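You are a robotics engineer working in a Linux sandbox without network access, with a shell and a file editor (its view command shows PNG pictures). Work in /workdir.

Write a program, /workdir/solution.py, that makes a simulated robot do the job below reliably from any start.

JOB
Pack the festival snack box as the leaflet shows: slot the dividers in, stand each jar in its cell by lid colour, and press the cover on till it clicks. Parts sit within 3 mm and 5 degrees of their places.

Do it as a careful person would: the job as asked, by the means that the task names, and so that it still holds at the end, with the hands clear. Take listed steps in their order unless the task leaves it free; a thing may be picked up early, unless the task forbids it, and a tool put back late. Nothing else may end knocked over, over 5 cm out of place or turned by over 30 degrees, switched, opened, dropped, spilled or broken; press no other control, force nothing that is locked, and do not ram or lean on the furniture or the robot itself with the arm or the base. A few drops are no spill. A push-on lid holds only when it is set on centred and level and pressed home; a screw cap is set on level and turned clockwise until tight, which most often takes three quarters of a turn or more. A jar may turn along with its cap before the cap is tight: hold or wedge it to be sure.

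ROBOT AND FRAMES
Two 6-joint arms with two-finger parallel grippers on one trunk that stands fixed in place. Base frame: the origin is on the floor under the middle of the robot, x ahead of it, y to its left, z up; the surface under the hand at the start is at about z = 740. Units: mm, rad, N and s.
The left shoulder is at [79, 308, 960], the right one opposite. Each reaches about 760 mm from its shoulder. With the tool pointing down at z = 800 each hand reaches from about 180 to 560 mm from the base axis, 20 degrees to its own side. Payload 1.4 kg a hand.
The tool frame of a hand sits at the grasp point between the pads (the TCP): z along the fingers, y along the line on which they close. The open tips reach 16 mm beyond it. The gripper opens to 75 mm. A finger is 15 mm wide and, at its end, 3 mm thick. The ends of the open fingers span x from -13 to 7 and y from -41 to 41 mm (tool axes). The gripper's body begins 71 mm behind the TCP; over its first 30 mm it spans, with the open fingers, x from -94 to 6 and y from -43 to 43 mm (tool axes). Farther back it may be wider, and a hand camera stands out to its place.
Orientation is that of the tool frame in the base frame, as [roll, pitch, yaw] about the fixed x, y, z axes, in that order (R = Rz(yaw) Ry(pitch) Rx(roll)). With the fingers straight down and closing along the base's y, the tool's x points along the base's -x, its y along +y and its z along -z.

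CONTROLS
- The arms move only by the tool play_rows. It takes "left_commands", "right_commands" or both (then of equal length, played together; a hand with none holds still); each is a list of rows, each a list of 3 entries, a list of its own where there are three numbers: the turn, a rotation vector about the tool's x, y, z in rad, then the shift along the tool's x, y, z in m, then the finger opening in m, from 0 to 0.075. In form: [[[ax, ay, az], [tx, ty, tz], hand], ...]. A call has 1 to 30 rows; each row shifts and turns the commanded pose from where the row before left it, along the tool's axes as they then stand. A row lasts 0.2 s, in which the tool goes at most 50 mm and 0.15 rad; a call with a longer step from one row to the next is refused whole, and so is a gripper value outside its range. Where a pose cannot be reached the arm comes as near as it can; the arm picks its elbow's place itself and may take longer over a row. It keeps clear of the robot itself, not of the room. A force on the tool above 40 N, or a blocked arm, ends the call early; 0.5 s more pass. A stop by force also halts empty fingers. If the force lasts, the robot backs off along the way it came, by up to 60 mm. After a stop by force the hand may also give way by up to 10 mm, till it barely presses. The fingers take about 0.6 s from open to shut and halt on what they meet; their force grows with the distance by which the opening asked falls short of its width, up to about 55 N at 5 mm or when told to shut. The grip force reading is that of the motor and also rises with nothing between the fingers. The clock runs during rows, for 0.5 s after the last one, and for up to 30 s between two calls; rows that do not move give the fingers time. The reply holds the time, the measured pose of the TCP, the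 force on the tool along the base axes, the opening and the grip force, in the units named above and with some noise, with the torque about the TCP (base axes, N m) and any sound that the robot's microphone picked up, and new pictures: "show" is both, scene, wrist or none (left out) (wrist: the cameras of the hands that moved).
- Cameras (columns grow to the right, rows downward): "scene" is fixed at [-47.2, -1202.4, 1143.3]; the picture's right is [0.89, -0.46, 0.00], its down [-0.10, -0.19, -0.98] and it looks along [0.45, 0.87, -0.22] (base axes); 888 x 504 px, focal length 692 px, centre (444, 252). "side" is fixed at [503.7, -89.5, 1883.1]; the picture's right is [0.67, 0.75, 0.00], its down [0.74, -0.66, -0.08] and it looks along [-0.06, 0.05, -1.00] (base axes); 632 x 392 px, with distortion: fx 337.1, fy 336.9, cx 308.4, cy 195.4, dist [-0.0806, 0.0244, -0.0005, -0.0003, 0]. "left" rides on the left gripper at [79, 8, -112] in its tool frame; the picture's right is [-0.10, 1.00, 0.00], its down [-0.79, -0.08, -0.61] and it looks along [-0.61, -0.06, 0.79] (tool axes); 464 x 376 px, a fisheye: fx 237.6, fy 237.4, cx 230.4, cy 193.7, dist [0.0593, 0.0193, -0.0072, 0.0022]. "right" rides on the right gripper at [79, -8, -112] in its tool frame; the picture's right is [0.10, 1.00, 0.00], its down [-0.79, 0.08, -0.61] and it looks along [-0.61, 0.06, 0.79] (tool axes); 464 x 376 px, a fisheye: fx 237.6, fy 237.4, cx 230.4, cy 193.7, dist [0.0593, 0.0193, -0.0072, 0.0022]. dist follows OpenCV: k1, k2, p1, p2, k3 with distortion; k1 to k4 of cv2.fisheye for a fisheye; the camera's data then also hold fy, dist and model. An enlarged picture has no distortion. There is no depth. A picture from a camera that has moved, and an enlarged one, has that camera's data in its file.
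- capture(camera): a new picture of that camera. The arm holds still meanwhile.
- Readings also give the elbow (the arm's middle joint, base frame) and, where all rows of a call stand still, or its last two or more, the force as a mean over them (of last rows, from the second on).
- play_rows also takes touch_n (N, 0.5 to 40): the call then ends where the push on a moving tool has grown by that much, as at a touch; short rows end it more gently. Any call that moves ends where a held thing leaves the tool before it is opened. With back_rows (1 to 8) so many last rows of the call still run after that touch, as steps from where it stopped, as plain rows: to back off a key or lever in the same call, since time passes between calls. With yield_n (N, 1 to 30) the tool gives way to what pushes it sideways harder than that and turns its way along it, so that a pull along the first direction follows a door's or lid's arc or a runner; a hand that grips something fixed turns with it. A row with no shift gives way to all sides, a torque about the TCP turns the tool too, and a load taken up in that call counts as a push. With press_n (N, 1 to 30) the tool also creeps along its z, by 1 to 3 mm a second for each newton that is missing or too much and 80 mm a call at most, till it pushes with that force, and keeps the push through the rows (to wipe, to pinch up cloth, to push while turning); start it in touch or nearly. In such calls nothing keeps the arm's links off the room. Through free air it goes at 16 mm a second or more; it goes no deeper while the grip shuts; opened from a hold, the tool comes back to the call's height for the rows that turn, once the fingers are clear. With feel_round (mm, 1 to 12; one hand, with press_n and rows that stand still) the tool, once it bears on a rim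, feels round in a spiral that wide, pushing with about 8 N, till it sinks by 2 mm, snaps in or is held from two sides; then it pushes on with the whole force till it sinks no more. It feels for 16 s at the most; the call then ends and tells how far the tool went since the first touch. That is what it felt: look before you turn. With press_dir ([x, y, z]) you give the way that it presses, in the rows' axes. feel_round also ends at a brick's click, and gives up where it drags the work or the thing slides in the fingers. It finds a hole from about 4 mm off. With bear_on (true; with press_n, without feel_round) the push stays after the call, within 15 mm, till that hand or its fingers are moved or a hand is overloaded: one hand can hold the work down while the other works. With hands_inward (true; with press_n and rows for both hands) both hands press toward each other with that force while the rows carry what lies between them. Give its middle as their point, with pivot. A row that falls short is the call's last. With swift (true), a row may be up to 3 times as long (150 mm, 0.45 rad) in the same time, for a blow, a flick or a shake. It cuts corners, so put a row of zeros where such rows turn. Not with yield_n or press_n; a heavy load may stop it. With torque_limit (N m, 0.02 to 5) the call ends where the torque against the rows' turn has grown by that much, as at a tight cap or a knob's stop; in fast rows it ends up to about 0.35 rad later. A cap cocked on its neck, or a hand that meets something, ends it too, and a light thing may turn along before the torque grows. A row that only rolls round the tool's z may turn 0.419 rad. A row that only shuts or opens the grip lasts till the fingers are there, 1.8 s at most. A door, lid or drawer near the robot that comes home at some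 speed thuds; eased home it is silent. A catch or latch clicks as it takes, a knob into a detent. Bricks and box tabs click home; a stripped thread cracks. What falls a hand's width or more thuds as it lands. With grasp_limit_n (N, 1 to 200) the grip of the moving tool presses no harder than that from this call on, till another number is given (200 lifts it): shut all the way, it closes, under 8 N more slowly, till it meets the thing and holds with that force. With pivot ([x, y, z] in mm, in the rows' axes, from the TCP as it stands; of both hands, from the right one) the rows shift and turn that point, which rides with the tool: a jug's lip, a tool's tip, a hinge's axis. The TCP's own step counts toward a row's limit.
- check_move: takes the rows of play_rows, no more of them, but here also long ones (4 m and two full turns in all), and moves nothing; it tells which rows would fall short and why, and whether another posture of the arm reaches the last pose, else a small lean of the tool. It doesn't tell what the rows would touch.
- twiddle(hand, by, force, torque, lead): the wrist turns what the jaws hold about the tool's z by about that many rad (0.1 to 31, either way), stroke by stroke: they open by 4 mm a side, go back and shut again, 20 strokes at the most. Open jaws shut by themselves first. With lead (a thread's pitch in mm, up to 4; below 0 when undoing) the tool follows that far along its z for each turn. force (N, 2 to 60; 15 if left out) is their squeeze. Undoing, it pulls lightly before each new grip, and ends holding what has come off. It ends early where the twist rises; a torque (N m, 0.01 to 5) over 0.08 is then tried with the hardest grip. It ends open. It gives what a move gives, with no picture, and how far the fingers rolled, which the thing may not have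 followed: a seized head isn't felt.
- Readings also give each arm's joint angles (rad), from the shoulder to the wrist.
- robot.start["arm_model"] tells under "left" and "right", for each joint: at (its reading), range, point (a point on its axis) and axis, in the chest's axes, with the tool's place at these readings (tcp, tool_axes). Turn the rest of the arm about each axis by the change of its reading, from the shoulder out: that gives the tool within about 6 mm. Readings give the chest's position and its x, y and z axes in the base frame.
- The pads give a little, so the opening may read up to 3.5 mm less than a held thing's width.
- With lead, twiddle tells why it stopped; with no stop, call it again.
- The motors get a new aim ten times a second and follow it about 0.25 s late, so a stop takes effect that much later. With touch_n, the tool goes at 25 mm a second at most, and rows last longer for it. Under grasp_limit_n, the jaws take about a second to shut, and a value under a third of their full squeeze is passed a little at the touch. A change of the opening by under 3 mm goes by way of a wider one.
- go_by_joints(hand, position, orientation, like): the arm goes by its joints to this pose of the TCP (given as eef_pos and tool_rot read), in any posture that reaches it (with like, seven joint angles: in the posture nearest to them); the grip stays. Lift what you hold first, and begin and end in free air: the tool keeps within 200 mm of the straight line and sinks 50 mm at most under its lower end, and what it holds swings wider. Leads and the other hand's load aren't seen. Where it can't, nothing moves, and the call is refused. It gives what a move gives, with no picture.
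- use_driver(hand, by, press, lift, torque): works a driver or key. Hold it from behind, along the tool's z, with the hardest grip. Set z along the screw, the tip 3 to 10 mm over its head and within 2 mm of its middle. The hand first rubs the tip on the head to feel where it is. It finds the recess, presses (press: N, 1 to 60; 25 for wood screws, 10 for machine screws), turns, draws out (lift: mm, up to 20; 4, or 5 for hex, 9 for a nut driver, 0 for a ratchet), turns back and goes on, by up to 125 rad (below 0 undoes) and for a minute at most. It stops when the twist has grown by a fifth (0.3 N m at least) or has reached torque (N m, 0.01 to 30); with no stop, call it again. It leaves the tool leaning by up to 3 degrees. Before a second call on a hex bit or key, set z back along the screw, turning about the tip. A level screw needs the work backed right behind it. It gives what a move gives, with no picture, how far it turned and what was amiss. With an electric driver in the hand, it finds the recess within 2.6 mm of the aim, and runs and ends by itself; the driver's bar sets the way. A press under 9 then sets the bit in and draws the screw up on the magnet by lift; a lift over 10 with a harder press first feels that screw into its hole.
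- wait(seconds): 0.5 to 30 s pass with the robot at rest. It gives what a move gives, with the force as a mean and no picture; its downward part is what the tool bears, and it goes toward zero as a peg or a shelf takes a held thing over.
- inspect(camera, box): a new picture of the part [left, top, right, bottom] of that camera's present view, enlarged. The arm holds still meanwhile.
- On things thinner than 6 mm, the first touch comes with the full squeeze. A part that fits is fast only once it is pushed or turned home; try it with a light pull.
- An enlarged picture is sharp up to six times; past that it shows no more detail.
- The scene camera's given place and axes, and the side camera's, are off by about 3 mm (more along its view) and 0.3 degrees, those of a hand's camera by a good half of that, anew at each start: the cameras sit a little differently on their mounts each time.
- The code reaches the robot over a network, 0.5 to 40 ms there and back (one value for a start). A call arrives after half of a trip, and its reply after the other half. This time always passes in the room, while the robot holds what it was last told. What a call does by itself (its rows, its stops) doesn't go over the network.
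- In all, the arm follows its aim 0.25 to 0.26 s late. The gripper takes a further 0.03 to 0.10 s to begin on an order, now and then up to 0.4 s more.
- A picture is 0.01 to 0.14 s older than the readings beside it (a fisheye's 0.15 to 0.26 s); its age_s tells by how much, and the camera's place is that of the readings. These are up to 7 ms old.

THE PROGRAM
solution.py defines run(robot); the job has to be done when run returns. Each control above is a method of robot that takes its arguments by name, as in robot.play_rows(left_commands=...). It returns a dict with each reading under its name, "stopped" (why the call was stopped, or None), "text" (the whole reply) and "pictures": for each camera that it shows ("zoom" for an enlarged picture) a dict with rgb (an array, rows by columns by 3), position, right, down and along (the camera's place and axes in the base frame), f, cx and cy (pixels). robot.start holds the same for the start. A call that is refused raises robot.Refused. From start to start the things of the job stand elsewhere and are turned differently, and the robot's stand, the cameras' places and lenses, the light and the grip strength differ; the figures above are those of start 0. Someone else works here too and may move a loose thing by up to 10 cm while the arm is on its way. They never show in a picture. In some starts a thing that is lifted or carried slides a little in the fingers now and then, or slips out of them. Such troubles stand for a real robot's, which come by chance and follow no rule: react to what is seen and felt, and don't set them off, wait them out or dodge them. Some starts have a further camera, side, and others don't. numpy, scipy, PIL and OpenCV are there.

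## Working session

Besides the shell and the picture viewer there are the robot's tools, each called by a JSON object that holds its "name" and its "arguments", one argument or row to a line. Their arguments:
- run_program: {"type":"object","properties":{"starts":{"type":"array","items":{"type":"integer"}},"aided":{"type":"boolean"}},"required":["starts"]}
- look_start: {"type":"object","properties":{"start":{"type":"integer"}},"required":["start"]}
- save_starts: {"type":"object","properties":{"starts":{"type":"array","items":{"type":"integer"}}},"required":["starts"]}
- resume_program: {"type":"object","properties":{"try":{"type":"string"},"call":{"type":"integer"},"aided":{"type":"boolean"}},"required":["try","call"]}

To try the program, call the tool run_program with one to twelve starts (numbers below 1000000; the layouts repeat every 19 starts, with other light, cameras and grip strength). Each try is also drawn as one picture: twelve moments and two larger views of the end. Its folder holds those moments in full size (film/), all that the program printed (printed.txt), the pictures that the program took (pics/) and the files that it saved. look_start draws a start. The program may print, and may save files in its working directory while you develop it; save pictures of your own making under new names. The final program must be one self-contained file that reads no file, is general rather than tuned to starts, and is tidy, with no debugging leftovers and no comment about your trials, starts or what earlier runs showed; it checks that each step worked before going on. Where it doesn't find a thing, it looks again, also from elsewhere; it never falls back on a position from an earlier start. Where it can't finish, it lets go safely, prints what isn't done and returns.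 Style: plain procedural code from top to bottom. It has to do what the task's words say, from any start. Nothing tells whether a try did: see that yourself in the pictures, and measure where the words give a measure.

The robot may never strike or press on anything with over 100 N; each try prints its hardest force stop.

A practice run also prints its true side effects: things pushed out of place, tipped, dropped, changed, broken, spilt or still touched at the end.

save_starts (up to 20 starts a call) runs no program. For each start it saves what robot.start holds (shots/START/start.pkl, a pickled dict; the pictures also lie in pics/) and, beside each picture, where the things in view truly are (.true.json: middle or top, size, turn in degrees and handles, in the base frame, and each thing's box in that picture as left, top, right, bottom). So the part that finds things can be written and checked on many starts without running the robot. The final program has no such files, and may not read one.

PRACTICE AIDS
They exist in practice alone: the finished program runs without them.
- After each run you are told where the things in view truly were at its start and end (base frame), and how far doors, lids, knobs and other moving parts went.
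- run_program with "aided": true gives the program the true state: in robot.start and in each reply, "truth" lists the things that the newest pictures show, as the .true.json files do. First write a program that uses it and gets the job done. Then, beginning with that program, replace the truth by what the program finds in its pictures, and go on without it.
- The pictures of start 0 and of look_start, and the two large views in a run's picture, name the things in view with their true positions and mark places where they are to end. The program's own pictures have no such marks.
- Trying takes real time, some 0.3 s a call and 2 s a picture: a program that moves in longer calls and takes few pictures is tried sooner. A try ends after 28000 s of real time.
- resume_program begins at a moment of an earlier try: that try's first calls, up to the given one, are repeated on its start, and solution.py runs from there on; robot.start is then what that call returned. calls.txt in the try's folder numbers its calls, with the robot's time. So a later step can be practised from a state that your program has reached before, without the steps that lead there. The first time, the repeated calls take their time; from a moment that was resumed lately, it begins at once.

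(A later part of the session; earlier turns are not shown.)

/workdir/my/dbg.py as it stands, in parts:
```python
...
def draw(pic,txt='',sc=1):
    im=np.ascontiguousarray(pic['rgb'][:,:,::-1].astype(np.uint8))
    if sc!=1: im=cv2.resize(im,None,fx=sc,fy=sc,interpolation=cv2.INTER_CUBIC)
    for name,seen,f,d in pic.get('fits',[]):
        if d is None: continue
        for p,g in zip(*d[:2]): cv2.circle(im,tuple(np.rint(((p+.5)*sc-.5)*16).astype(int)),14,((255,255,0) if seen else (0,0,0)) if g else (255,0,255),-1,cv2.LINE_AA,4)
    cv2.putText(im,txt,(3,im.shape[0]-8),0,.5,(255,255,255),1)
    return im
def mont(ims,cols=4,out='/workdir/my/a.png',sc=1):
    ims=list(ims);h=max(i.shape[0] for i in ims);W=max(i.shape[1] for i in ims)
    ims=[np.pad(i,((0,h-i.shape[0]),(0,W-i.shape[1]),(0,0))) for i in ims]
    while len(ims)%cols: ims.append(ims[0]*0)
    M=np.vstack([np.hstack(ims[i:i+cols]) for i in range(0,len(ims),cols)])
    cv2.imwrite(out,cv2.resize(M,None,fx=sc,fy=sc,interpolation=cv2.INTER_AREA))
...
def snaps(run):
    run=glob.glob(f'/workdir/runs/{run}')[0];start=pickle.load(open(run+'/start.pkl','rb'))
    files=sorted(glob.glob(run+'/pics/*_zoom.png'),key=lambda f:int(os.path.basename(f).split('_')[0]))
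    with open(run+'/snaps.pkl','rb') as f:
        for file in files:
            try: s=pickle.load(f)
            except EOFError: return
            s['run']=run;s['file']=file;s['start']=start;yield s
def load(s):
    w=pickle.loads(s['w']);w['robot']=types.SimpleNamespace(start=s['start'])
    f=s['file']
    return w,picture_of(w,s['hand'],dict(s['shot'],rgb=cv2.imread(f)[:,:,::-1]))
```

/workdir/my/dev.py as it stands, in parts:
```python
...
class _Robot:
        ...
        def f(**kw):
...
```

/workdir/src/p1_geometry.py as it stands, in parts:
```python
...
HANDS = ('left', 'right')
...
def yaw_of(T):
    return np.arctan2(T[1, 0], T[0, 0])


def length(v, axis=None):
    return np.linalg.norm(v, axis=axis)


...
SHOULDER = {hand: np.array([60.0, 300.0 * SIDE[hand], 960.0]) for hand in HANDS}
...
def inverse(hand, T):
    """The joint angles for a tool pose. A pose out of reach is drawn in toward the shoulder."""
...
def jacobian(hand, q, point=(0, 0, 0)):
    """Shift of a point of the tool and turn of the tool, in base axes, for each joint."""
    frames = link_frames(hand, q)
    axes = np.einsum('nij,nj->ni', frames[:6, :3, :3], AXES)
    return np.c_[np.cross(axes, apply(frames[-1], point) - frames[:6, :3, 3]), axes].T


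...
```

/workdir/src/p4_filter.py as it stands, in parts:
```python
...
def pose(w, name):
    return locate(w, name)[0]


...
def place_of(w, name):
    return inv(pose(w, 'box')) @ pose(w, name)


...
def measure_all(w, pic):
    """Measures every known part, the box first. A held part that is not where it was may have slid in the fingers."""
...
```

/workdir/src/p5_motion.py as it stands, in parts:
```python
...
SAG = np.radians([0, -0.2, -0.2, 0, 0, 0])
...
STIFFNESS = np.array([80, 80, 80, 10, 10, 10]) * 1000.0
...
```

{"name": "run_program", "arguments": {
  "starts": [0],
  "aided": true
}}

```text
start 0: the program ran to its end; ended at 196 s after 80 calls; force stops 0; side effects: none; picture: runs/015_start0/film.png
truly, at the start (base frame, mm): long divider middle [392.0, 0.0, 766.0], turned -90.0 degrees; long divider middle [430.0, 0.0, 766.0], turned -90.0 degrees; short divider middle [382.0, 280.0, 766.0], turned -90.0 degrees; short divider middle [417.0, 280.0, 766.0], turned -90.0 degrees; short divider middle [452.0, 280.0, 766.0], turned -90.0 degrees; boondi jar middle [512.0, -325.0, 778.0], turned -90.0 degrees; laddu jar middle [680.0, -200.0, 778.0], turned 146.0 degrees; murukku jar middle [422.0, -250.0, 778.0], turned -90.0 degrees; chegodi jar middle [602.0, -325.0, 778.0], turned -90.0 degrees; murukku jar middle [512.0, -175.0, 778.0], turned -90.0 degrees; chegodi jar middle [447.0, -407.0, 778.0], turned 117.0 degrees; chegodi jar middle [670.0, -281.0, 778.0], turned -43.0 degrees; murukku jar middle [539.0, -391.0, 778.0], turned 131.0 degrees; chegodi jar middle [422.0, -175.0, 778.0], turned -90.0 degrees; murukku jar middle [697.0, -365.0, 778.0], turned 57.0 degrees; laddu jar middle [422.0, -325.0, 778.0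], turned -90.0 degrees
truly, at the end (base frame, mm): long divider middle [392.0, 0.0, 766.0], turned -90.0 degrees; long divider middle [430.0, 0.0, 766.0], turned -90.0 degrees; short divider middle [382.0, 280.0, 766.0], turned -90.0 degrees; short divider middle [417.0, 280.0, 766.0], turned -90.0 degrees; short divider middle [452.0, 280.0, 766.0], turned -90.0 degrees; boondi jar middle [512.0, -325.0, 778.0], turned -90.0 degrees; laddu jar middle [680.0, -200.0, 778.0], turned 146.0 degrees; murukku jar middle [422.0, -250.0, 778.0], turned -90.0 degrees; chegodi jar middle [602.0, -325.0, 778.0], turned -90.0 degrees; murukku jar middle [512.0, -175.0, 778.0], turned -90.0 degrees; chegodi jar middle [447.0, -407.0, 778.0], turned 117.0 degrees; chegodi jar middle [670.0, -281.0, 778.0], turned -43.0 degrees; murukku jar middle [539.0, -391.0, 778.0], turned 131.0 degrees; chegodi jar middle [422.0, -175.0, 778.0], turned -90.0 degrees; murukku jar middle [697.0, -365.0, 778.0], turned 57.0 degrees; laddu jar middle [422.0, -325.0, 778.0], turned -90.0 degrees
```

```bash
cd /workdir && cat > /tmp/a.py <<'E'
exec(open('/workdir/my/dbg.py').read())
L=pickle.load(open(f'/workdir/runs/015_start0/log.pkl','rb'))
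print(L[5]['text'])
for m in L:
    h=m['hand']
    if h=='right' and (m.get('post')==1 or m['kind']=='j4'):
        lead=np.degrees(inverse(h,m['C'])-m['q']);f=-np.degrees(jacobian(h,m['q']).T@m['W']/STIFFNESS)
        print(m['kind'][:2],m['v'],'dq',np.degrees(m['q']-m['goal'])[1:4],'lead',lead[1:4],'felt-lead',f-lead)
E
python3 /tmp/a.py
```

```text
clock: 11.5
left_eef_pos: [448.1, 403.3, 860.8]
left_tool_rot: [3.133, 0.004, -2.894]
left_force: [0.5, 0.6, 1.2]
left_mean force: [-0.09, 0.32, 1.23]
left_wrist_torque: [0.0, 0.07, -0.01]
left_width: 40.0
left_grasp_force: 0.1
left_joint angles: [-0.257, 0.742, 0.0, 1.283, 1.115, 1.58, -0.009]
left_elbow: [251.9, 349.9, 1155.0]
right_eef_pos: [450.3, -396.7, 860.7]
right_tool_rot: [3.141, 0.005, 2.888]
right_force: [-0.1, 0.3, 1.2]
right_mean force: [-0.06, 0.29, 0.88]
right_wrist_torque: [0.01, 0.01, -0.02]
right_width: 40.0
right_grasp_force: 0.1
right_joint angles: [-0.244, 0.74, 0.0, 1.285, 1.112, 1.571, 0.009]
right_elbow: [252.0, -347.9, 1155.2]
left joints allow a turn about the tool's z of: [2.094, -2.094]
right joints allow a turn about the tool's z of: [2.094, -2.094]
chest position: [0.0, 0.0, 960.0]
chest axes: [[1.0, 0.0, 0.0], [0.0, 1.0, 0.0], [0.0, 0.0, 1.0]]
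j4 0 dq [ 0.   -0.01 -0.01] lead [-0.22 -0.17  0.  ] felt-lead [ 0.13  0.02 -0.12 -1.43  0.65 -0.18]
j4 0 dq [-0.01 -0.01 -0.  ] lead [-0.2  -0.17 -0.  ] felt-lead [-0.03  0.07  0.04 -0.39 -0.01 -0.23]
j4 0.2 dq [ 0.01 -0.04  0.07] lead [-0.21 -0.15  0.12] felt-lead [-0.    0.23  0.11 -0.49 -0.08  0.08]
j4 0.4 dq [-0.02 -0.04  0.09] lead [-0.18 -0.18  0.32] felt-lead [ 0.11 -0.08 -0.   -0.41  0.29 -0.15]
j4 0.6 dq [-0.01 -0.06  0.06] lead [-0.2  -0.13  0.55] felt-lead [ 0.09  0.39  0.45  1.01 -0.    0.31]
j4 0.8 dq [-0.   -0.03  0.48] lead [-0.19 -0.17  0.32] felt-lead [-0.1   0.01 -0.11 -1.49 -0.09  0.04]
j4 0.4 dq [-0.01 -0.04  0.36] lead [-0.18 -0.17  0.04] felt-lead [ 0.2   0.07  0.01 -0.71  0.3  -0.26]
j4 0 dq [ 0.   -0.37  0.31] lead [-0.22  0.2  -0.32] felt-lead [-0.12  0.11 -0.41 -0.84 -0.67  0.33]
j4 -0.4 dq [ 0.   -0.38  0.25] lead [-0.2   0.18 -0.65] felt-lead [ 0.    0.4  -0.25 -1.02 -0.25  0.01]
j4 -0.8 dq [-0.   -0.35  0.05] lead [-0.19  0.15 -0.85] felt-lead [ 0.03  0.23 -0.44 -1.83 -0.23 -0.03]
j4 0 dq [ 0.03 -0.43  0.18] lead [-0.22  0.21 -0.19] felt-lead [ 0.26  0.2  -0.17  0.72  0.85 -0.34]
mo 0 dq [ 0.14 -0.47  0.32] lead [ 1.34 -0.69  0.5 ] felt-lead [ 0.22 -1.89 -0.08 -5.58 -0.83  0.02]
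mo 0 dq [ 0.48 -0.26 -0.07] lead [-2.33  0.96 -0.72] felt-lead [ 0.18  2.81  0.08  8.19 -1.07 -1.67]
mo 1 dq [ 0.05 -0.44  0.35] lead [ 1.4  -0.67  0.45] felt-lead [ 0.05 -1.63  0.17 -4.48 -1.48  0.05]
mo 1 dq [ 0.34 -0.21 -0.1 ] lead [-2.18  0.91 -0.69] felt-lead [ 0.46  2.77  0.3   9.18  0.13 -1.92]
mo 2 dq [ 0.22 -0.58  0.46] lead [ 1.25 -0.54  0.34] felt-lead [ 0.18 -1.74 -0.49 -8.65 -0.53  0.66]
mo 2 dq [ 0.8  -0.89  0.35] lead [-2.67  1.61 -1.15] felt-lead [ 0.6   3.12 -0.52  9.39  0.59 -1.96]
mo 3 dq [ 0.38 -1.04  0.75] lead [ 1.1  -0.12  0.07] felt-lead [-0.37 -1.6  -0.93 -8.5  -1.87  0.62]
mo 3 dq [ 0.47 -0.39  0.2 ] lead [-2.33  1.1  -0.99] felt-lead [ 0.24  2.77 -0.05  8.69 -0.45 -1.7 ]
mo 4 dq [ 0.3  -0.66  0.54] lead [ 1.16 -0.45  0.25] felt-lead [ 0.2  -1.31 -0.12 -5.54 -0.32 -0.05]
mo 4 dq [ 0.16  0.31 -0.29] lead [-2.03  0.43 -0.52] felt-lead [ 0.17  2.37  0.26  5.34 -0.66 -1.33]
di 0 dq [-0.01  0.21 -0.04] lead [-0.18 -0.43  0.05] felt-lead [ 0.03 -0.03 -0.12 -4.13 -0.53  0.4 ]
di 1 dq [ 0.06 -0.22 -0.01] lead [-0.26  0.    0.02] felt-lead [ 0.25  0.72  0.66  3.86  0.13 -0.66]
di 2 dq [-0.02 -0.26  0.6 ] lead [-0.19  0.06 -0.6 ] felt-lead [-0.04  0.28 -0.01  0.44 -0.33 -0.2 ]
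di 3 dq [-0.02 -0.02  0.  ] lead [-0.17 -0.19  0.01] felt-lead [ 0.13  0.09  0.06 -0.85 -0.03 -0.36]
di 4 dq [-0.01 -0.03  0.35] lead [-0.17 -0.21 -0.33] felt-lead [-0.13  0.13 -0.05 -2.11 -0.38  0.31]
di 0 dq [ 0.02 -0.08  0.04] lead [-0.2  -0.16 -0.02] felt-lead [ 0.    0.54  0.47  1.27  0.66 -0.29]
di 1 dq [ 0.02 -0.07 -0.14] lead [-0.23 -0.11  0.13] felt-lead [-0.41  0.53  0.57  2.85 -0.52 -0.59]
di 2 dq [-0.06  0.07  0.3 ] lead [-0.14 -0.28 -0.3 ] felt-lead [ 0.1  -0.42 -0.19 -1.5   0.56  0.44]
di 3 dq [-0.07  0.1  -0.16] lead [-0.15 -0.27  0.14] felt-lead [-0.03 -0.05 -0.14 -2.95 -0.17  0.4 ]
di 4 dq [ 0.   -0.27  0.1 ] lead [-0.2   0.07 -0.1 ] felt-lead [-0.46 -0.22 -0.77 -4.49 -1.18  0.85]
j4 0 dq [ 0.03 -0.12  0.03] lead [-0.24 -0.04 -0.05] felt-lead [-0.25  0.03 -0.12 -0.32 -0.59  0.01]
j4 0 dq [ 0.05 -0.2   0.06] lead [-0.27  0.03 -0.09] felt-lead [ 0.15 -0.06 -0.35 -1.36  0.45  0.17]
j4 0.2 dq [ 0.02 -0.21  0.18] lead [-0.22  0.02  0.01] felt-lead [-0.17 -0.17 -0.6  -3.51 -0.19  0.51]
j4 0.4 dq [ 0.   -0.23  0.17] lead [-0.21  0.04  0.23] felt-lead [-0.19 -0.11 -0.39 -1.94 -0.43  0.24]
j4 0.6 dq [ 0.02 -0.28  0.17] lead [-0.21  0.05  0.44] felt-lead [ 0.16  0.29  0.14  1.06  0.18 -0.43]
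j4 0.8 dq [ 0.02 -0.29  0.56] lead [-0.21  0.07  0.26] felt-lead [ 0.02  0.1  -0.34 -2.22  0.19  0.18]
j4 0.4 dq [ 0.11 -0.56  0.76] lead [-0.31  0.37 -0.36] felt-lead [-0.14  0.65  0.21  4.1  -0.31 -0.61]
j4 0 dq [ 0.01 -0.33  0.63] lead [-0.22  0.17 -0.66] felt-lead [ 0.12 -0.18 -0.75 -3.01  0.47  0.51]
j4 -0.4 dq [ 0.03 -0.42  0.64] lead [-0.21  0.18 -1.02] felt-lead [-0.39 -0.01 -0.56 -1.59 -0.89  0.5 ]
j4 -0.8 dq [ 0.03 -0.48 -0.26] lead [-0.24  0.28 -0.55] felt-lead [ 0.17  0.04 -0.33  1.03  0.79 -0.46]
j4 0 dq [-0.03 -0.31  0.05] lead [-0.17  0.11 -0.05] felt-lead [-0.13 -0.03 -0.63 -3.97 -0.26  0.59]
j3 0.1 dq [-0.   -0.38  0.08] lead [-0.25  0.27 -0.13] felt-lead [-0.15  0.03 -0.77 -3.57 -0.1   0.45]
j3 0.2 dq [-0.01 -0.39  0.08] lead [-0.29  0.38 -0.16] felt-lead [-0.13 -0.14 -0.97 -3.3  -0.35  0.6 ]
j3 0.3 dq [-0.01 -0.4   0.06] lead [-0.33  0.48 -0.21] felt-lead [-0.14  0.03 -1.02 -3.34 -0.12  0.47]
j3 0.4 dq [ 0.06 -0.56  0.16] lead [-0.47  0.79 -0.38] felt-lead [-0.34  0.49 -0.67  1.41 -0.71 -0.39]
j3 0.5 dq [ 0.06 -0.56  0.16] lead [-0.52  0.88 -0.43] felt-lead [ 0.15  0.62 -0.65  2.01  0.5  -0.3 ]
j3 0 dq [-0.01 -0.4   0.06] lead [-0.19  0.21 -0.06] felt-lead [-0.05  0.13 -0.32 -0.67 -0.11 -0.11]
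j3 -0.5 dq [-0.03 -0.51  0.2 ] lead [ 0.07 -0.17  0.04] felt-lead [ 0.08 -0.68 -0.59 -4.2   0.51  0.48]
j3 0 dq [ 0.01 -0.63  0.28] lead [-0.21  0.43 -0.28] felt-lead [-0.09 -0.05 -0.83 -2.21 -0.34  0.48]
```

```bash
cd /workdir && cat > /tmp/a.py <<'E'
exec(open('/workdir/my/dbg.py').read())
L=pickle.load(open(f'/workdir/runs/015_start0/log.pkl','rb'))
for h in HANDS:
  for m in L:
    if h==m['hand'] and m.get('post')==1 and m['kind'] in('j4','j3'):
        d={l.split(':')[0][len(h)+1:]:l.split(':')[1] for l in m['text'].splitlines() if l.startswith(h)}
        print(m['kind'][:2],m['v'],d['joint angles'],d['elbow'],d['eef_pos'],d['tool_rot'])
E
python3 /tmp/a.py
```

```text
j4 0  [-0.253, 0.937, 0.0, 0.916, 1.124, 1.314, -1.0]  [285.0, 357.9, 1115.9]  [547.0, 419.4, 860.7]  [3.138, 0.304, 2.372]
j4 0  [-0.253, 0.937, 0.0, 0.916, 1.124, 1.314, -1.0]  [285.0, 357.9, 1115.9]  [547.0, 419.4, 860.6]  [3.138, 0.304, 2.372]
j4 0.2  [-0.255, 0.937, 0.0, 0.92, 1.124, 1.314, -1.002]  [285.0, 357.9, 1115.9]  [546.0, 419.6, 860.1]  [-3.141, 0.302, 2.374]
j4 0.4  [-0.253, 0.937, 0.0, 0.916, 1.126, 1.314, -1.002]  [285.0, 357.9, 1115.9]  [546.3, 419.4, 860.4]  [-3.141, 0.304, 2.374]
j4 0.6  [-0.255, 0.937, 0.0, 0.916, 1.126, 1.314, -1.002]  [284.9, 359.1, 1116.1]  [546.2, 419.7, 860.4]  [-3.141, 0.304, 2.374]
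j4 0.8  [-0.255, 0.937, 0.0, 0.918, 1.126, 1.314, -1.002]  [284.9, 359.1, 1116.1]  [545.6, 419.8, 859.9]  [-3.14, 0.302, 2.375]
j4 0.4  [-0.255, 0.937, 0.0, 0.922, 1.126, 1.314, -1.002]  [284.9, 359.1, 1116.1]  [545.0, 419.7, 859.5]  [-3.139, 0.3, 2.375]
j4 0  [-0.255, 0.937, 0.0, 0.92, 1.126, 1.314, -1.002]  [284.9, 359.1, 1116.1]  [545.3, 419.4, 859.8]  [-3.14, 0.302, 2.374]
j4 -0.4  [-0.253, 0.937, 0.0, 0.909, 1.126, 1.314, -1.002]  [285.1, 358.2, 1116.0]  [547.9, 419.9, 862.5]  [3.135, 0.307, 2.372]
j4 -0.8  [-0.255, 0.937, 0.0, 0.911, 1.126, 1.314, -1.002]  [285.0, 358.9, 1116.0]  [547.8, 420.2, 862.4]  [3.135, 0.307, 2.372]
j4 0  [-0.255, 0.937, 0.0, 0.911, 1.126, 1.314, -1.002]  [285.0, 358.9, 1116.0]  [547.8, 420.1, 862.5]  [3.135, 0.307, 2.372]
j3 0.1  [-0.255, 0.937, 0.0, 0.911, 1.126, 1.314, -1.002]  [285.0, 358.9, 1116.0]  [547.8, 420.1, 862.5]  [3.135, 0.307, 2.372]
j3 0.2  [-0.255, 0.937, 0.0, 0.911, 1.126, 1.314, -1.002]  [285.0, 358.9, 1116.0]  [547.7, 420.6, 862.5]  [3.135, 0.307, 2.372]
j3 0.3  [-0.255, 0.937, 0.0, 0.911, 1.126, 1.314, -1.002]  [285.0, 358.9, 1116.0]  [547.7, 420.6, 862.5]  [3.135, 0.307, 2.372]
j3 0.4  [-0.255, 0.937, 0.0, 0.911, 1.126, 1.314, -1.002]  [285.0, 358.9, 1116.0]  [547.8, 420.2, 862.5]  [3.135, 0.307, 2.372]
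j3 0.5  [-0.255, 0.937, 0.0, 0.909, 1.126, 1.314, -1.002]  [285.0, 358.9, 1116.0]  [547.9, 420.4, 862.6]  [3.135, 0.307, 2.372]
j3 0  [-0.255, 0.937, 0.0, 0.911, 1.126, 1.314, -1.002]  [285.0, 358.9, 1116.0]  [547.8, 420.1, 862.5]  [3.135, 0.307, 2.372]
j3 -0.5  [-0.255, 0.937, 0.0, 0.911, 1.126, 1.314, -1.002]  [285.0, 358.9, 1116.0]  [547.7, 420.3, 862.5]  [3.135, 0.307, 2.372]
j3 0  [-0.255, 0.937, 0.0, 0.911, 1.126, 1.314, -1.002]  [285.0, 358.9, 1116.0]  [547.8, 420.3, 862.6]  [3.135, 0.307, 2.372]
j4 0  [-0.262, 0.935, 0.0, 0.918, 1.127, 1.323, -0.979]  [285.0, -359.8, 1117.0]  [543.8, -424.4, 860.7]  [3.14, 0.293, -2.405]
j4 0  [-0.262, 0.935, 0.0, 0.916, 1.127, 1.323, -0.979]  [285.0, -359.8, 1117.0]  [543.9, -424.4, 860.8]  [3.14, 0.293, -2.404]
j4 0.2  [-0.262, 0.935, 0.0, 0.916, 1.129, 1.323, -0.979]  [285.0, -359.8, 1117.0]  [543.5, -424.4, 861.2]  [3.14, 0.293, -2.405]
j4 0.4  [-0.262, 0.935, 0.0, 0.916, 1.129, 1.323, -0.979]  [285.0, -359.8, 1117.0]  [543.7, -424.4, 861.4]  [3.14, 0.295, -2.405]
j4 0.6  [-0.262, 0.935, 0.0, 0.915, 1.129, 1.323, -0.979]  [284.9, -360.1, 1116.0]  [543.9, -424.3, 861.5]  [3.14, 0.295, -2.404]
j4 0.8  [-0.262, 0.935, 0.0, 0.915, 1.136, 1.323, -0.979]  [285.0, -360.1, 1117.1]  [542.4, -423.7, 861.4]  [3.135, 0.292, -2.407]
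j4 0.4  [-0.262, 0.937, 0.0, 0.911, 1.14, 1.323, -0.979]  [285.0, -359.9, 1115.9]  [542.6, -423.9, 861.9]  [3.135, 0.29, -2.407]
j4 0  [-0.262, 0.935, 0.0, 0.915, 1.138, 1.323, -0.979]  [285.0, -360.0, 1117.2]  [542.3, -423.9, 861.7]  [3.135, 0.29, -2.407]
j4 -0.4  [-0.264, 0.935, 0.0, 0.913, 1.138, 1.323, -0.979]  [285.0, -360.0, 1117.2]  [542.5, -424.3, 861.9]  [3.135, 0.292, -2.407]
j4 -0.8  [-0.264, 0.935, 0.0, 0.911, 1.121, 1.323, -0.979]  [285.0, -359.8, 1116.0]  [546.4, -425.3, 862.4]  [-3.133, 0.3, -2.402]
j4 0  [-0.264, 0.935, 0.0, 0.915, 1.127, 1.323, -0.979]  [285.0, -360.0, 1116.9]  [544.5, -424.9, 862.1]  [-3.14, 0.297, -2.405]
j3 0.1  [-0.264, 0.935, 0.0, 0.913, 1.127, 1.323, -0.979]  [285.0, -360.0, 1116.9]  [544.6, -424.9, 862.2]  [-3.14, 0.297, -2.405]
j3 0.2  [-0.264, 0.935, 0.0, 0.913, 1.127, 1.323, -0.979]  [285.0, -360.0, 1116.9]  [544.7, -424.9, 862.3]  [-3.14, 0.297, -2.403]
j3 0.3  [-0.264, 0.935, 0.0, 0.913, 1.127, 1.323, -0.979]  [285.0, -360.0, 1116.9]  [544.8, -424.9, 862.3]  [-3.14, 0.297, -2.403]
j3 0.4  [-0.264, 0.937, 0.0, 0.911, 1.129, 1.323, -0.979]  [285.0, -360.0, 1116.2]  [545.0, -424.9, 862.5]  [-3.14, 0.297, -2.403]
j3 0.5  [-0.264, 0.937, 0.0, 0.911, 1.129, 1.323, -0.979]  [285.0, -360.0, 1116.2]  [545.0, -424.9, 862.5]  [-3.14, 0.297, -2.403]
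j3 0  [-0.262, 0.935, 0.0, 0.913, 1.127, 1.323, -0.979]  [285.1, -360.0, 1117.0]  [544.9, -424.7, 862.4]  [-3.14, 0.297, -2.403]
j3 -0.5  [-0.262, 0.935, 0.0, 0.911, 1.129, 1.323, -0.979]  [285.1, -360.0, 1117.0]  [544.8, -424.6, 863.0]  [-3.14, 0.297, -2.403]
j3 0  [-0.262, 0.935, 0.0, 0.909, 1.131, 1.323, -0.979]  [285.1, -360.0, 1117.0]  [545.0, -424.6, 863.2]  [-3.138, 0.297, -2.403]
```

```bash
cd /workdir
cat > /tmp/a.py <<'E'
exec(open('/workdir/my/dbg.py').read())
for run in('013_start12','013_start3'):
    S=list(snaps(run))
    for s in S[5::len(S)//7]+S[-1:]:
        w=pickle.loads(s['w']);print(s['n'],pose(w,'box')[:2,3],*[(w['value'][h+' shoulder'][:3,3]-SHOULDER[h],np.degrees(w['value'][h+' joints'][:6])) for h in HANDS[:1]])
    for h in HANDS:
        at=w['at'][h+' joints'];print(h);print(np.c_[np.degrees(w['value'][h+' joints']).reshape(5,6),np.degrees(np.sqrt(np.diag(w['P'])[at])).reshape(5,6)])
E
python3 /tmp/a.py
```

```text
15 [513.27  48.83] (array([1.68, 1.41, 2.06]), array([ 0.18,  0.56,  0.13,  1.74, -0.64, -1.65]))
55 [512.34  50.59] (array([ 1.24, -1.48, -3.01]), array([ 0.48,  0.76, -0.58,  2.56, -0.77, -1.47]))
96 [512.36  51.75] (array([ 0.81, -1.79, -2.56]), array([ 0.7 ,  0.73, -0.47,  2.47, -0.9 , -1.38]))
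135 [511.86  50.39] (array([ 1.47, -2.14, -3.49]), array([ 0.63,  0.55, -0.48,  2.68, -1.09, -1.34]))
172 [511.77  50.67] (array([ 1.31, -2.25, -3.55]), array([ 0.68,  0.51, -0.5 ,  2.73, -1.13, -1.34]))
216 [510.92  51.54] (array([ 0.07, -1.98, -3.6 ]), array([ 0.77,  0.49, -0.47,  2.75, -1.18, -1.33]))
258 [511.07  51.75] (array([-0.05, -2.05, -3.01]), array([ 0.82,  0.52, -0.49,  2.72, -1.18, -1.35]))
291 [500.02  48.93] (array([-14.3 , -10.79,  -3.19]), array([ 1.57,  0.46, -0.43,  2.71, -1.21, -1.34]))
left
[[ 1.57  0.46 -0.43  2.71 -1.21 -1.34  0.45  0.27  0.2   0.19  0.11  0.18]
 [ 0.    0.02  0.01  0.06  0.24  0.    0.    0.04  0.07  0.28  0.52  0.  ]
 [-0.15 -0.02 -0.12 -0.11 -0.24  0.07  0.15  0.32  0.15  0.18  0.28  0.06]
 [-0.15 -0.13 -0.05 -0.08 -0.14 -0.09  0.02  0.02  0.03  0.03  0.03  0.03]
 [ 0.    0.03 -0.07 -0.05 -0.01  0.    0.05  0.06  0.09  0.09  0.07  0.06]]
right
[[ 1.15  0.47 -0.01  0.5   0.92  4.04  0.46  0.29  0.43  0.47  0.21  0.24]
 [ 0.    0.01  0.03  0.06 -0.06  0.    0.    0.05  0.1   0.34  0.57  0.  ]
 [-0.15  0.08  0.15  0.2   0.06 -0.05  0.2   0.35  0.17  0.3   0.35  0.19]
 [-0.21 -0.12 -0.11 -0.16 -0.18 -0.13  0.05  0.04  0.05  0.05  0.05  0.05]
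 [-0.01 -0.04  0.04  0.09 -0.08 -0.03  0.07  0.08  0.08  0.09  0.07  0.06]]
15 [467.03  -2.37] (array([ 0.02, -0.05,  0.34]), array([-0.16,  0.43, -0.26,  0.16,  0.69,  0.48]))
59 [459.94  -6.21] (array([-0.28,  0.27, -2.02]), array([-0.91,  0.26, -0.25,  0.53,  0.52,  1.11]))
106 [459.01  -5.57] (array([-0.79,  1.26, -2.24]), array([-1.03,  0.27, -0.09,  0.48,  0.48,  1.34]))
157 [459.17  -5.3 ] (array([-0.62,  1.09, -3.45]), array([-0.92,  0.29, -0.18,  0.78,  0.35,  1.33]))
199 [459.76  -5.23] (array([-0.3 ,  1.24, -3.37]), array([-0.92,  0.4 , -0.21,  0.74,  0.35,  1.32]))
258 [459.78  -5.32] (array([-0.44,  1.26, -1.53]), array([-0.91,  0.47,  0.17,  0.37,  0.32,  1.38]))
315 [459.42  -5.72] (array([-0.52,  1.15, -1.45]), array([-0.97,  0.49,  0.21,  0.33,  0.34,  1.37]))
371 [459.7   -5.76] (array([-0.15,  1.33, -1.38]), array([-1.01,  0.51,  0.23,  0.3 ,  0.35,  1.36]))
371 [459.7   -5.76] (array([-0.15,  1.33, -1.38]), array([-1.01,  0.51,  0.23,  0.3 ,  0.35,  1.36]))
left
[[-1.01  0.51  0.23  0.3   0.35  1.36  0.48  0.22  0.26  0.25  0.11  0.21]
 [ 0.    0.04  0.01  0.2   0.08  0.    0.    0.04  0.07  0.26  0.54  0.  ]
 [ 0.01 -0.02  0.13  0.15 -0.07 -0.04  0.1   0.33  0.11  0.22  0.32  0.07]
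 [-0.25 -0.12 -0.11 -0.11 -0.18 -0.08  0.03  0.03  0.05  0.05  0.05  0.02]
 [-0.18 -0.07  0.06  0.06  0.02 -0.1   0.07  0.08  0.11  0.1   0.1   0.08]]
right
[[-1.    0.33  0.12  3.44  0.43 -0.78  0.48  0.18  0.17  0.18  0.07  0.2 ]
 [ 0.    0.    0.04 -0.07  0.35  0.    0.    0.04  0.07  0.22  0.56  0.  ]
 [-0.04  0.06 -0.27 -0.1  -0.32 -0.04  0.06  0.33  0.1   0.17  0.34  0.06]
 [-0.23 -0.11 -0.05 -0.1  -0.15 -0.1   0.02  0.03  0.03  0.03  0.03  0.03]
 [ 0.19  0.24  0.1  -0.14 -0.11 -0.03  0.06  0.12  0.11  0.12  0.07  0.06]]
```

```bash
cd /workdir && cat > /tmp/a.py <<'E'
exec(open('/workdir/my/dbg.py').read())
_m=measure
def measure(w,pic,name,**k):
    b=w['value']['left shoulder'][:3,3].copy();r=_m(w,pic,name,**k);d=w['value']['left shoulder'][:3,3]-b
    if length(d)>.4: f=pic['fits'][-1][2];print(s['n'],s['hand'],name,d,f['share'],f['count'],f['z'],place_of(w,name)[:3,3],np.degrees(yaw_of(place_of(w,name))))
    return r
ims=[]
for s in snaps('013_start12'):
    if s['n']>255:
        w,pic=load(s);measure_all(w,pic)
        if s['n'] in(278,279): ims.append(draw(pic,str(s['n']),2))
mont(ims,2)
E
python3 /tmp/a.py; grep 'FORGET\|discover' runs/013_start12/trace.txt | tail -4
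```

```text
271 right box [-0.46 -0.4   0.01] 0.8031914893617021 151 [ 2.6  -1.6   2.02  0.52  1.19 -1.05] [0. 0. 0.] -5.543470760611771e-16
271 right long 0 [-0.54 -0.23 -0.02] 0.9166666666666666 121 [ 0.61  2.61  3.05 -0.94 -0.    0.1 ] [-28.9    0.34   3.59] -90.01603016183095
271 right long 1 [-0.63 -0.18 -0.02] 0.7916666666666666 95 [ 0.25  1.66  2.75 -0.42 -0.02  0.02] [28.73  0.47  3.92] -89.92457717910251
279 right box [-0.73 -0.59 -0.  ] 0.7743589743589744 151 [ 2.27 -1.38  1.76  0.46  0.86 -0.89] [0. 0. 0.] -7.24710133294947e-16
279 right long 0 [-0.84 -0.39 -0.03] 0.8976377952755905 114 [ 0.37  2.23  2.79 -0.79  0.04  0.08] [-28.9    0.35   3.58] -90.0139462390426
279 right long 1 [-0.97 -0.38 -0.03] 0.8256880733944955 90 [ 0.28  1.64  2.67 -0.42 -0.05  0.09] [28.74  0.48  3.92] -89.9227019234322
282 right box [-1.07 -0.92 -0.01] 0.842391304347826 155 [ 2.1  -1.57  1.44  0.18  0.72 -0.73] [0. 0. 0.] -8.630165767559858e-16
282 right short 3 [-0.46 -0.48 -0.  ] 0.6326530612244898 31 [-0.38  2.69 -0.75 -0.75  0.08  0.3 ] [ -0.05 -57.53   3.16] -179.84231814303848
282 right long 0 [-0.91 -0.4  -0.03] 0.9051724137931034 105 [ 0.53  1.66  1.76 -0.64 -0.02  0.13] [-28.9    0.36   3.58] -90.01228955110062
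282 right long 1 [-0.54 -0.19 -0.01] 0.8521739130434782 98 [ 0.39  0.8   0.88 -0.11  0.09 -0.02] [28.74  0.48  3.91] -89.92219488707383
286 left short 3 [ 0.48 -0.5   0.07] 0.5945945945945946 22 [ 0.2  -1.5  -2.77  0.91 -0.98  0.83] [ -0.06 -57.52   3.11] -179.81881470649185
287 right box [-1.08 -0.6  -0.01] 0.8134715025906736 157 [ 1.92 -1.6   1.21  0.2   0.7  -0.78] [0. 0. 0.] -8.803333229536554e-16
287 right short 3 [-0.48 -0.39 -0.01] 0.62 31 [-0.32  2.6  -0.79 -0.82  0.14  0.26] [ -0.04 -57.53   3.09] -179.81375054612454
287 right long 0 [-1.03 -0.3  -0.03] 0.8956521739130435 103 [ 0.64  1.74  1.67 -0.62 -0.03  0.12] [-28.9    0.37   3.57] -90.01396962872182
287 right long 1 [-0.57 -0.15 -0.01] 0.8706896551724138 101 [ 0.38  0.81  0.91 -0.13  0.07  0.  ] [28.74  0.48  3.91] -89.92287798485026
287 right cover 17 [-0.32 -0.33 -0.  ] 0.7047970479704797 191 [ 0.72 -0.69 -0.08  0.6  -0.2   0.05] [ 12.53 290.36   0.  ] 0.022846289708774704
291 right box [-0.95 -0.6  -0.01] 0.8524590163934426 156 [ 1.6  -1.41  0.9   0.33  0.49 -0.88] [0. 0. 0.] -1.4823519688467889e-15
291 right short 3 [-0.66 -0.43 -0.01] 0.6122448979591837 30 [-0.42  2.7  -0.73 -0.72  0.06  0.33] [ -0.03 -57.54   3.09] -179.8095013109878
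291 right long 0 [-0.91 -0.29 -0.03] 0.9345794392523364 100 [ 0.61  1.46  1.39 -0.52  0.1   0.04] [-28.9    0.37   3.56] -90.01288498898383
291 right long 1 [-0.4  -0.1  -0.01] 0.8431372549019608 86 [ 0.34  0.56  0.58 -0.12  0.03  0.03] [28.74  0.49  3.9 ] -89.92248619224698
291 right cover 17 [-0.24 -0.34  0.  ] 0.6458333333333334 186 [ 0.69 -0.61 -0.19  0.43 -0.06  0.13] [ 12.53 290.38   0.  ] 0.02354583193418723
27 discover [] rejected [] 6.4
30 discover [('long 1', [340.0, 47.0])] rejected [] 5.1
32 discover [('short 2', [363.0, 330.0]), ('short 3', [328.0, 330.0]), ('cover 17', [526.0, 340.0])] rejected [('short 2', 0.58, 66)] 2.4
34 discover [('short 4', [398.0, 330.0])] rejected [] 1.0
```

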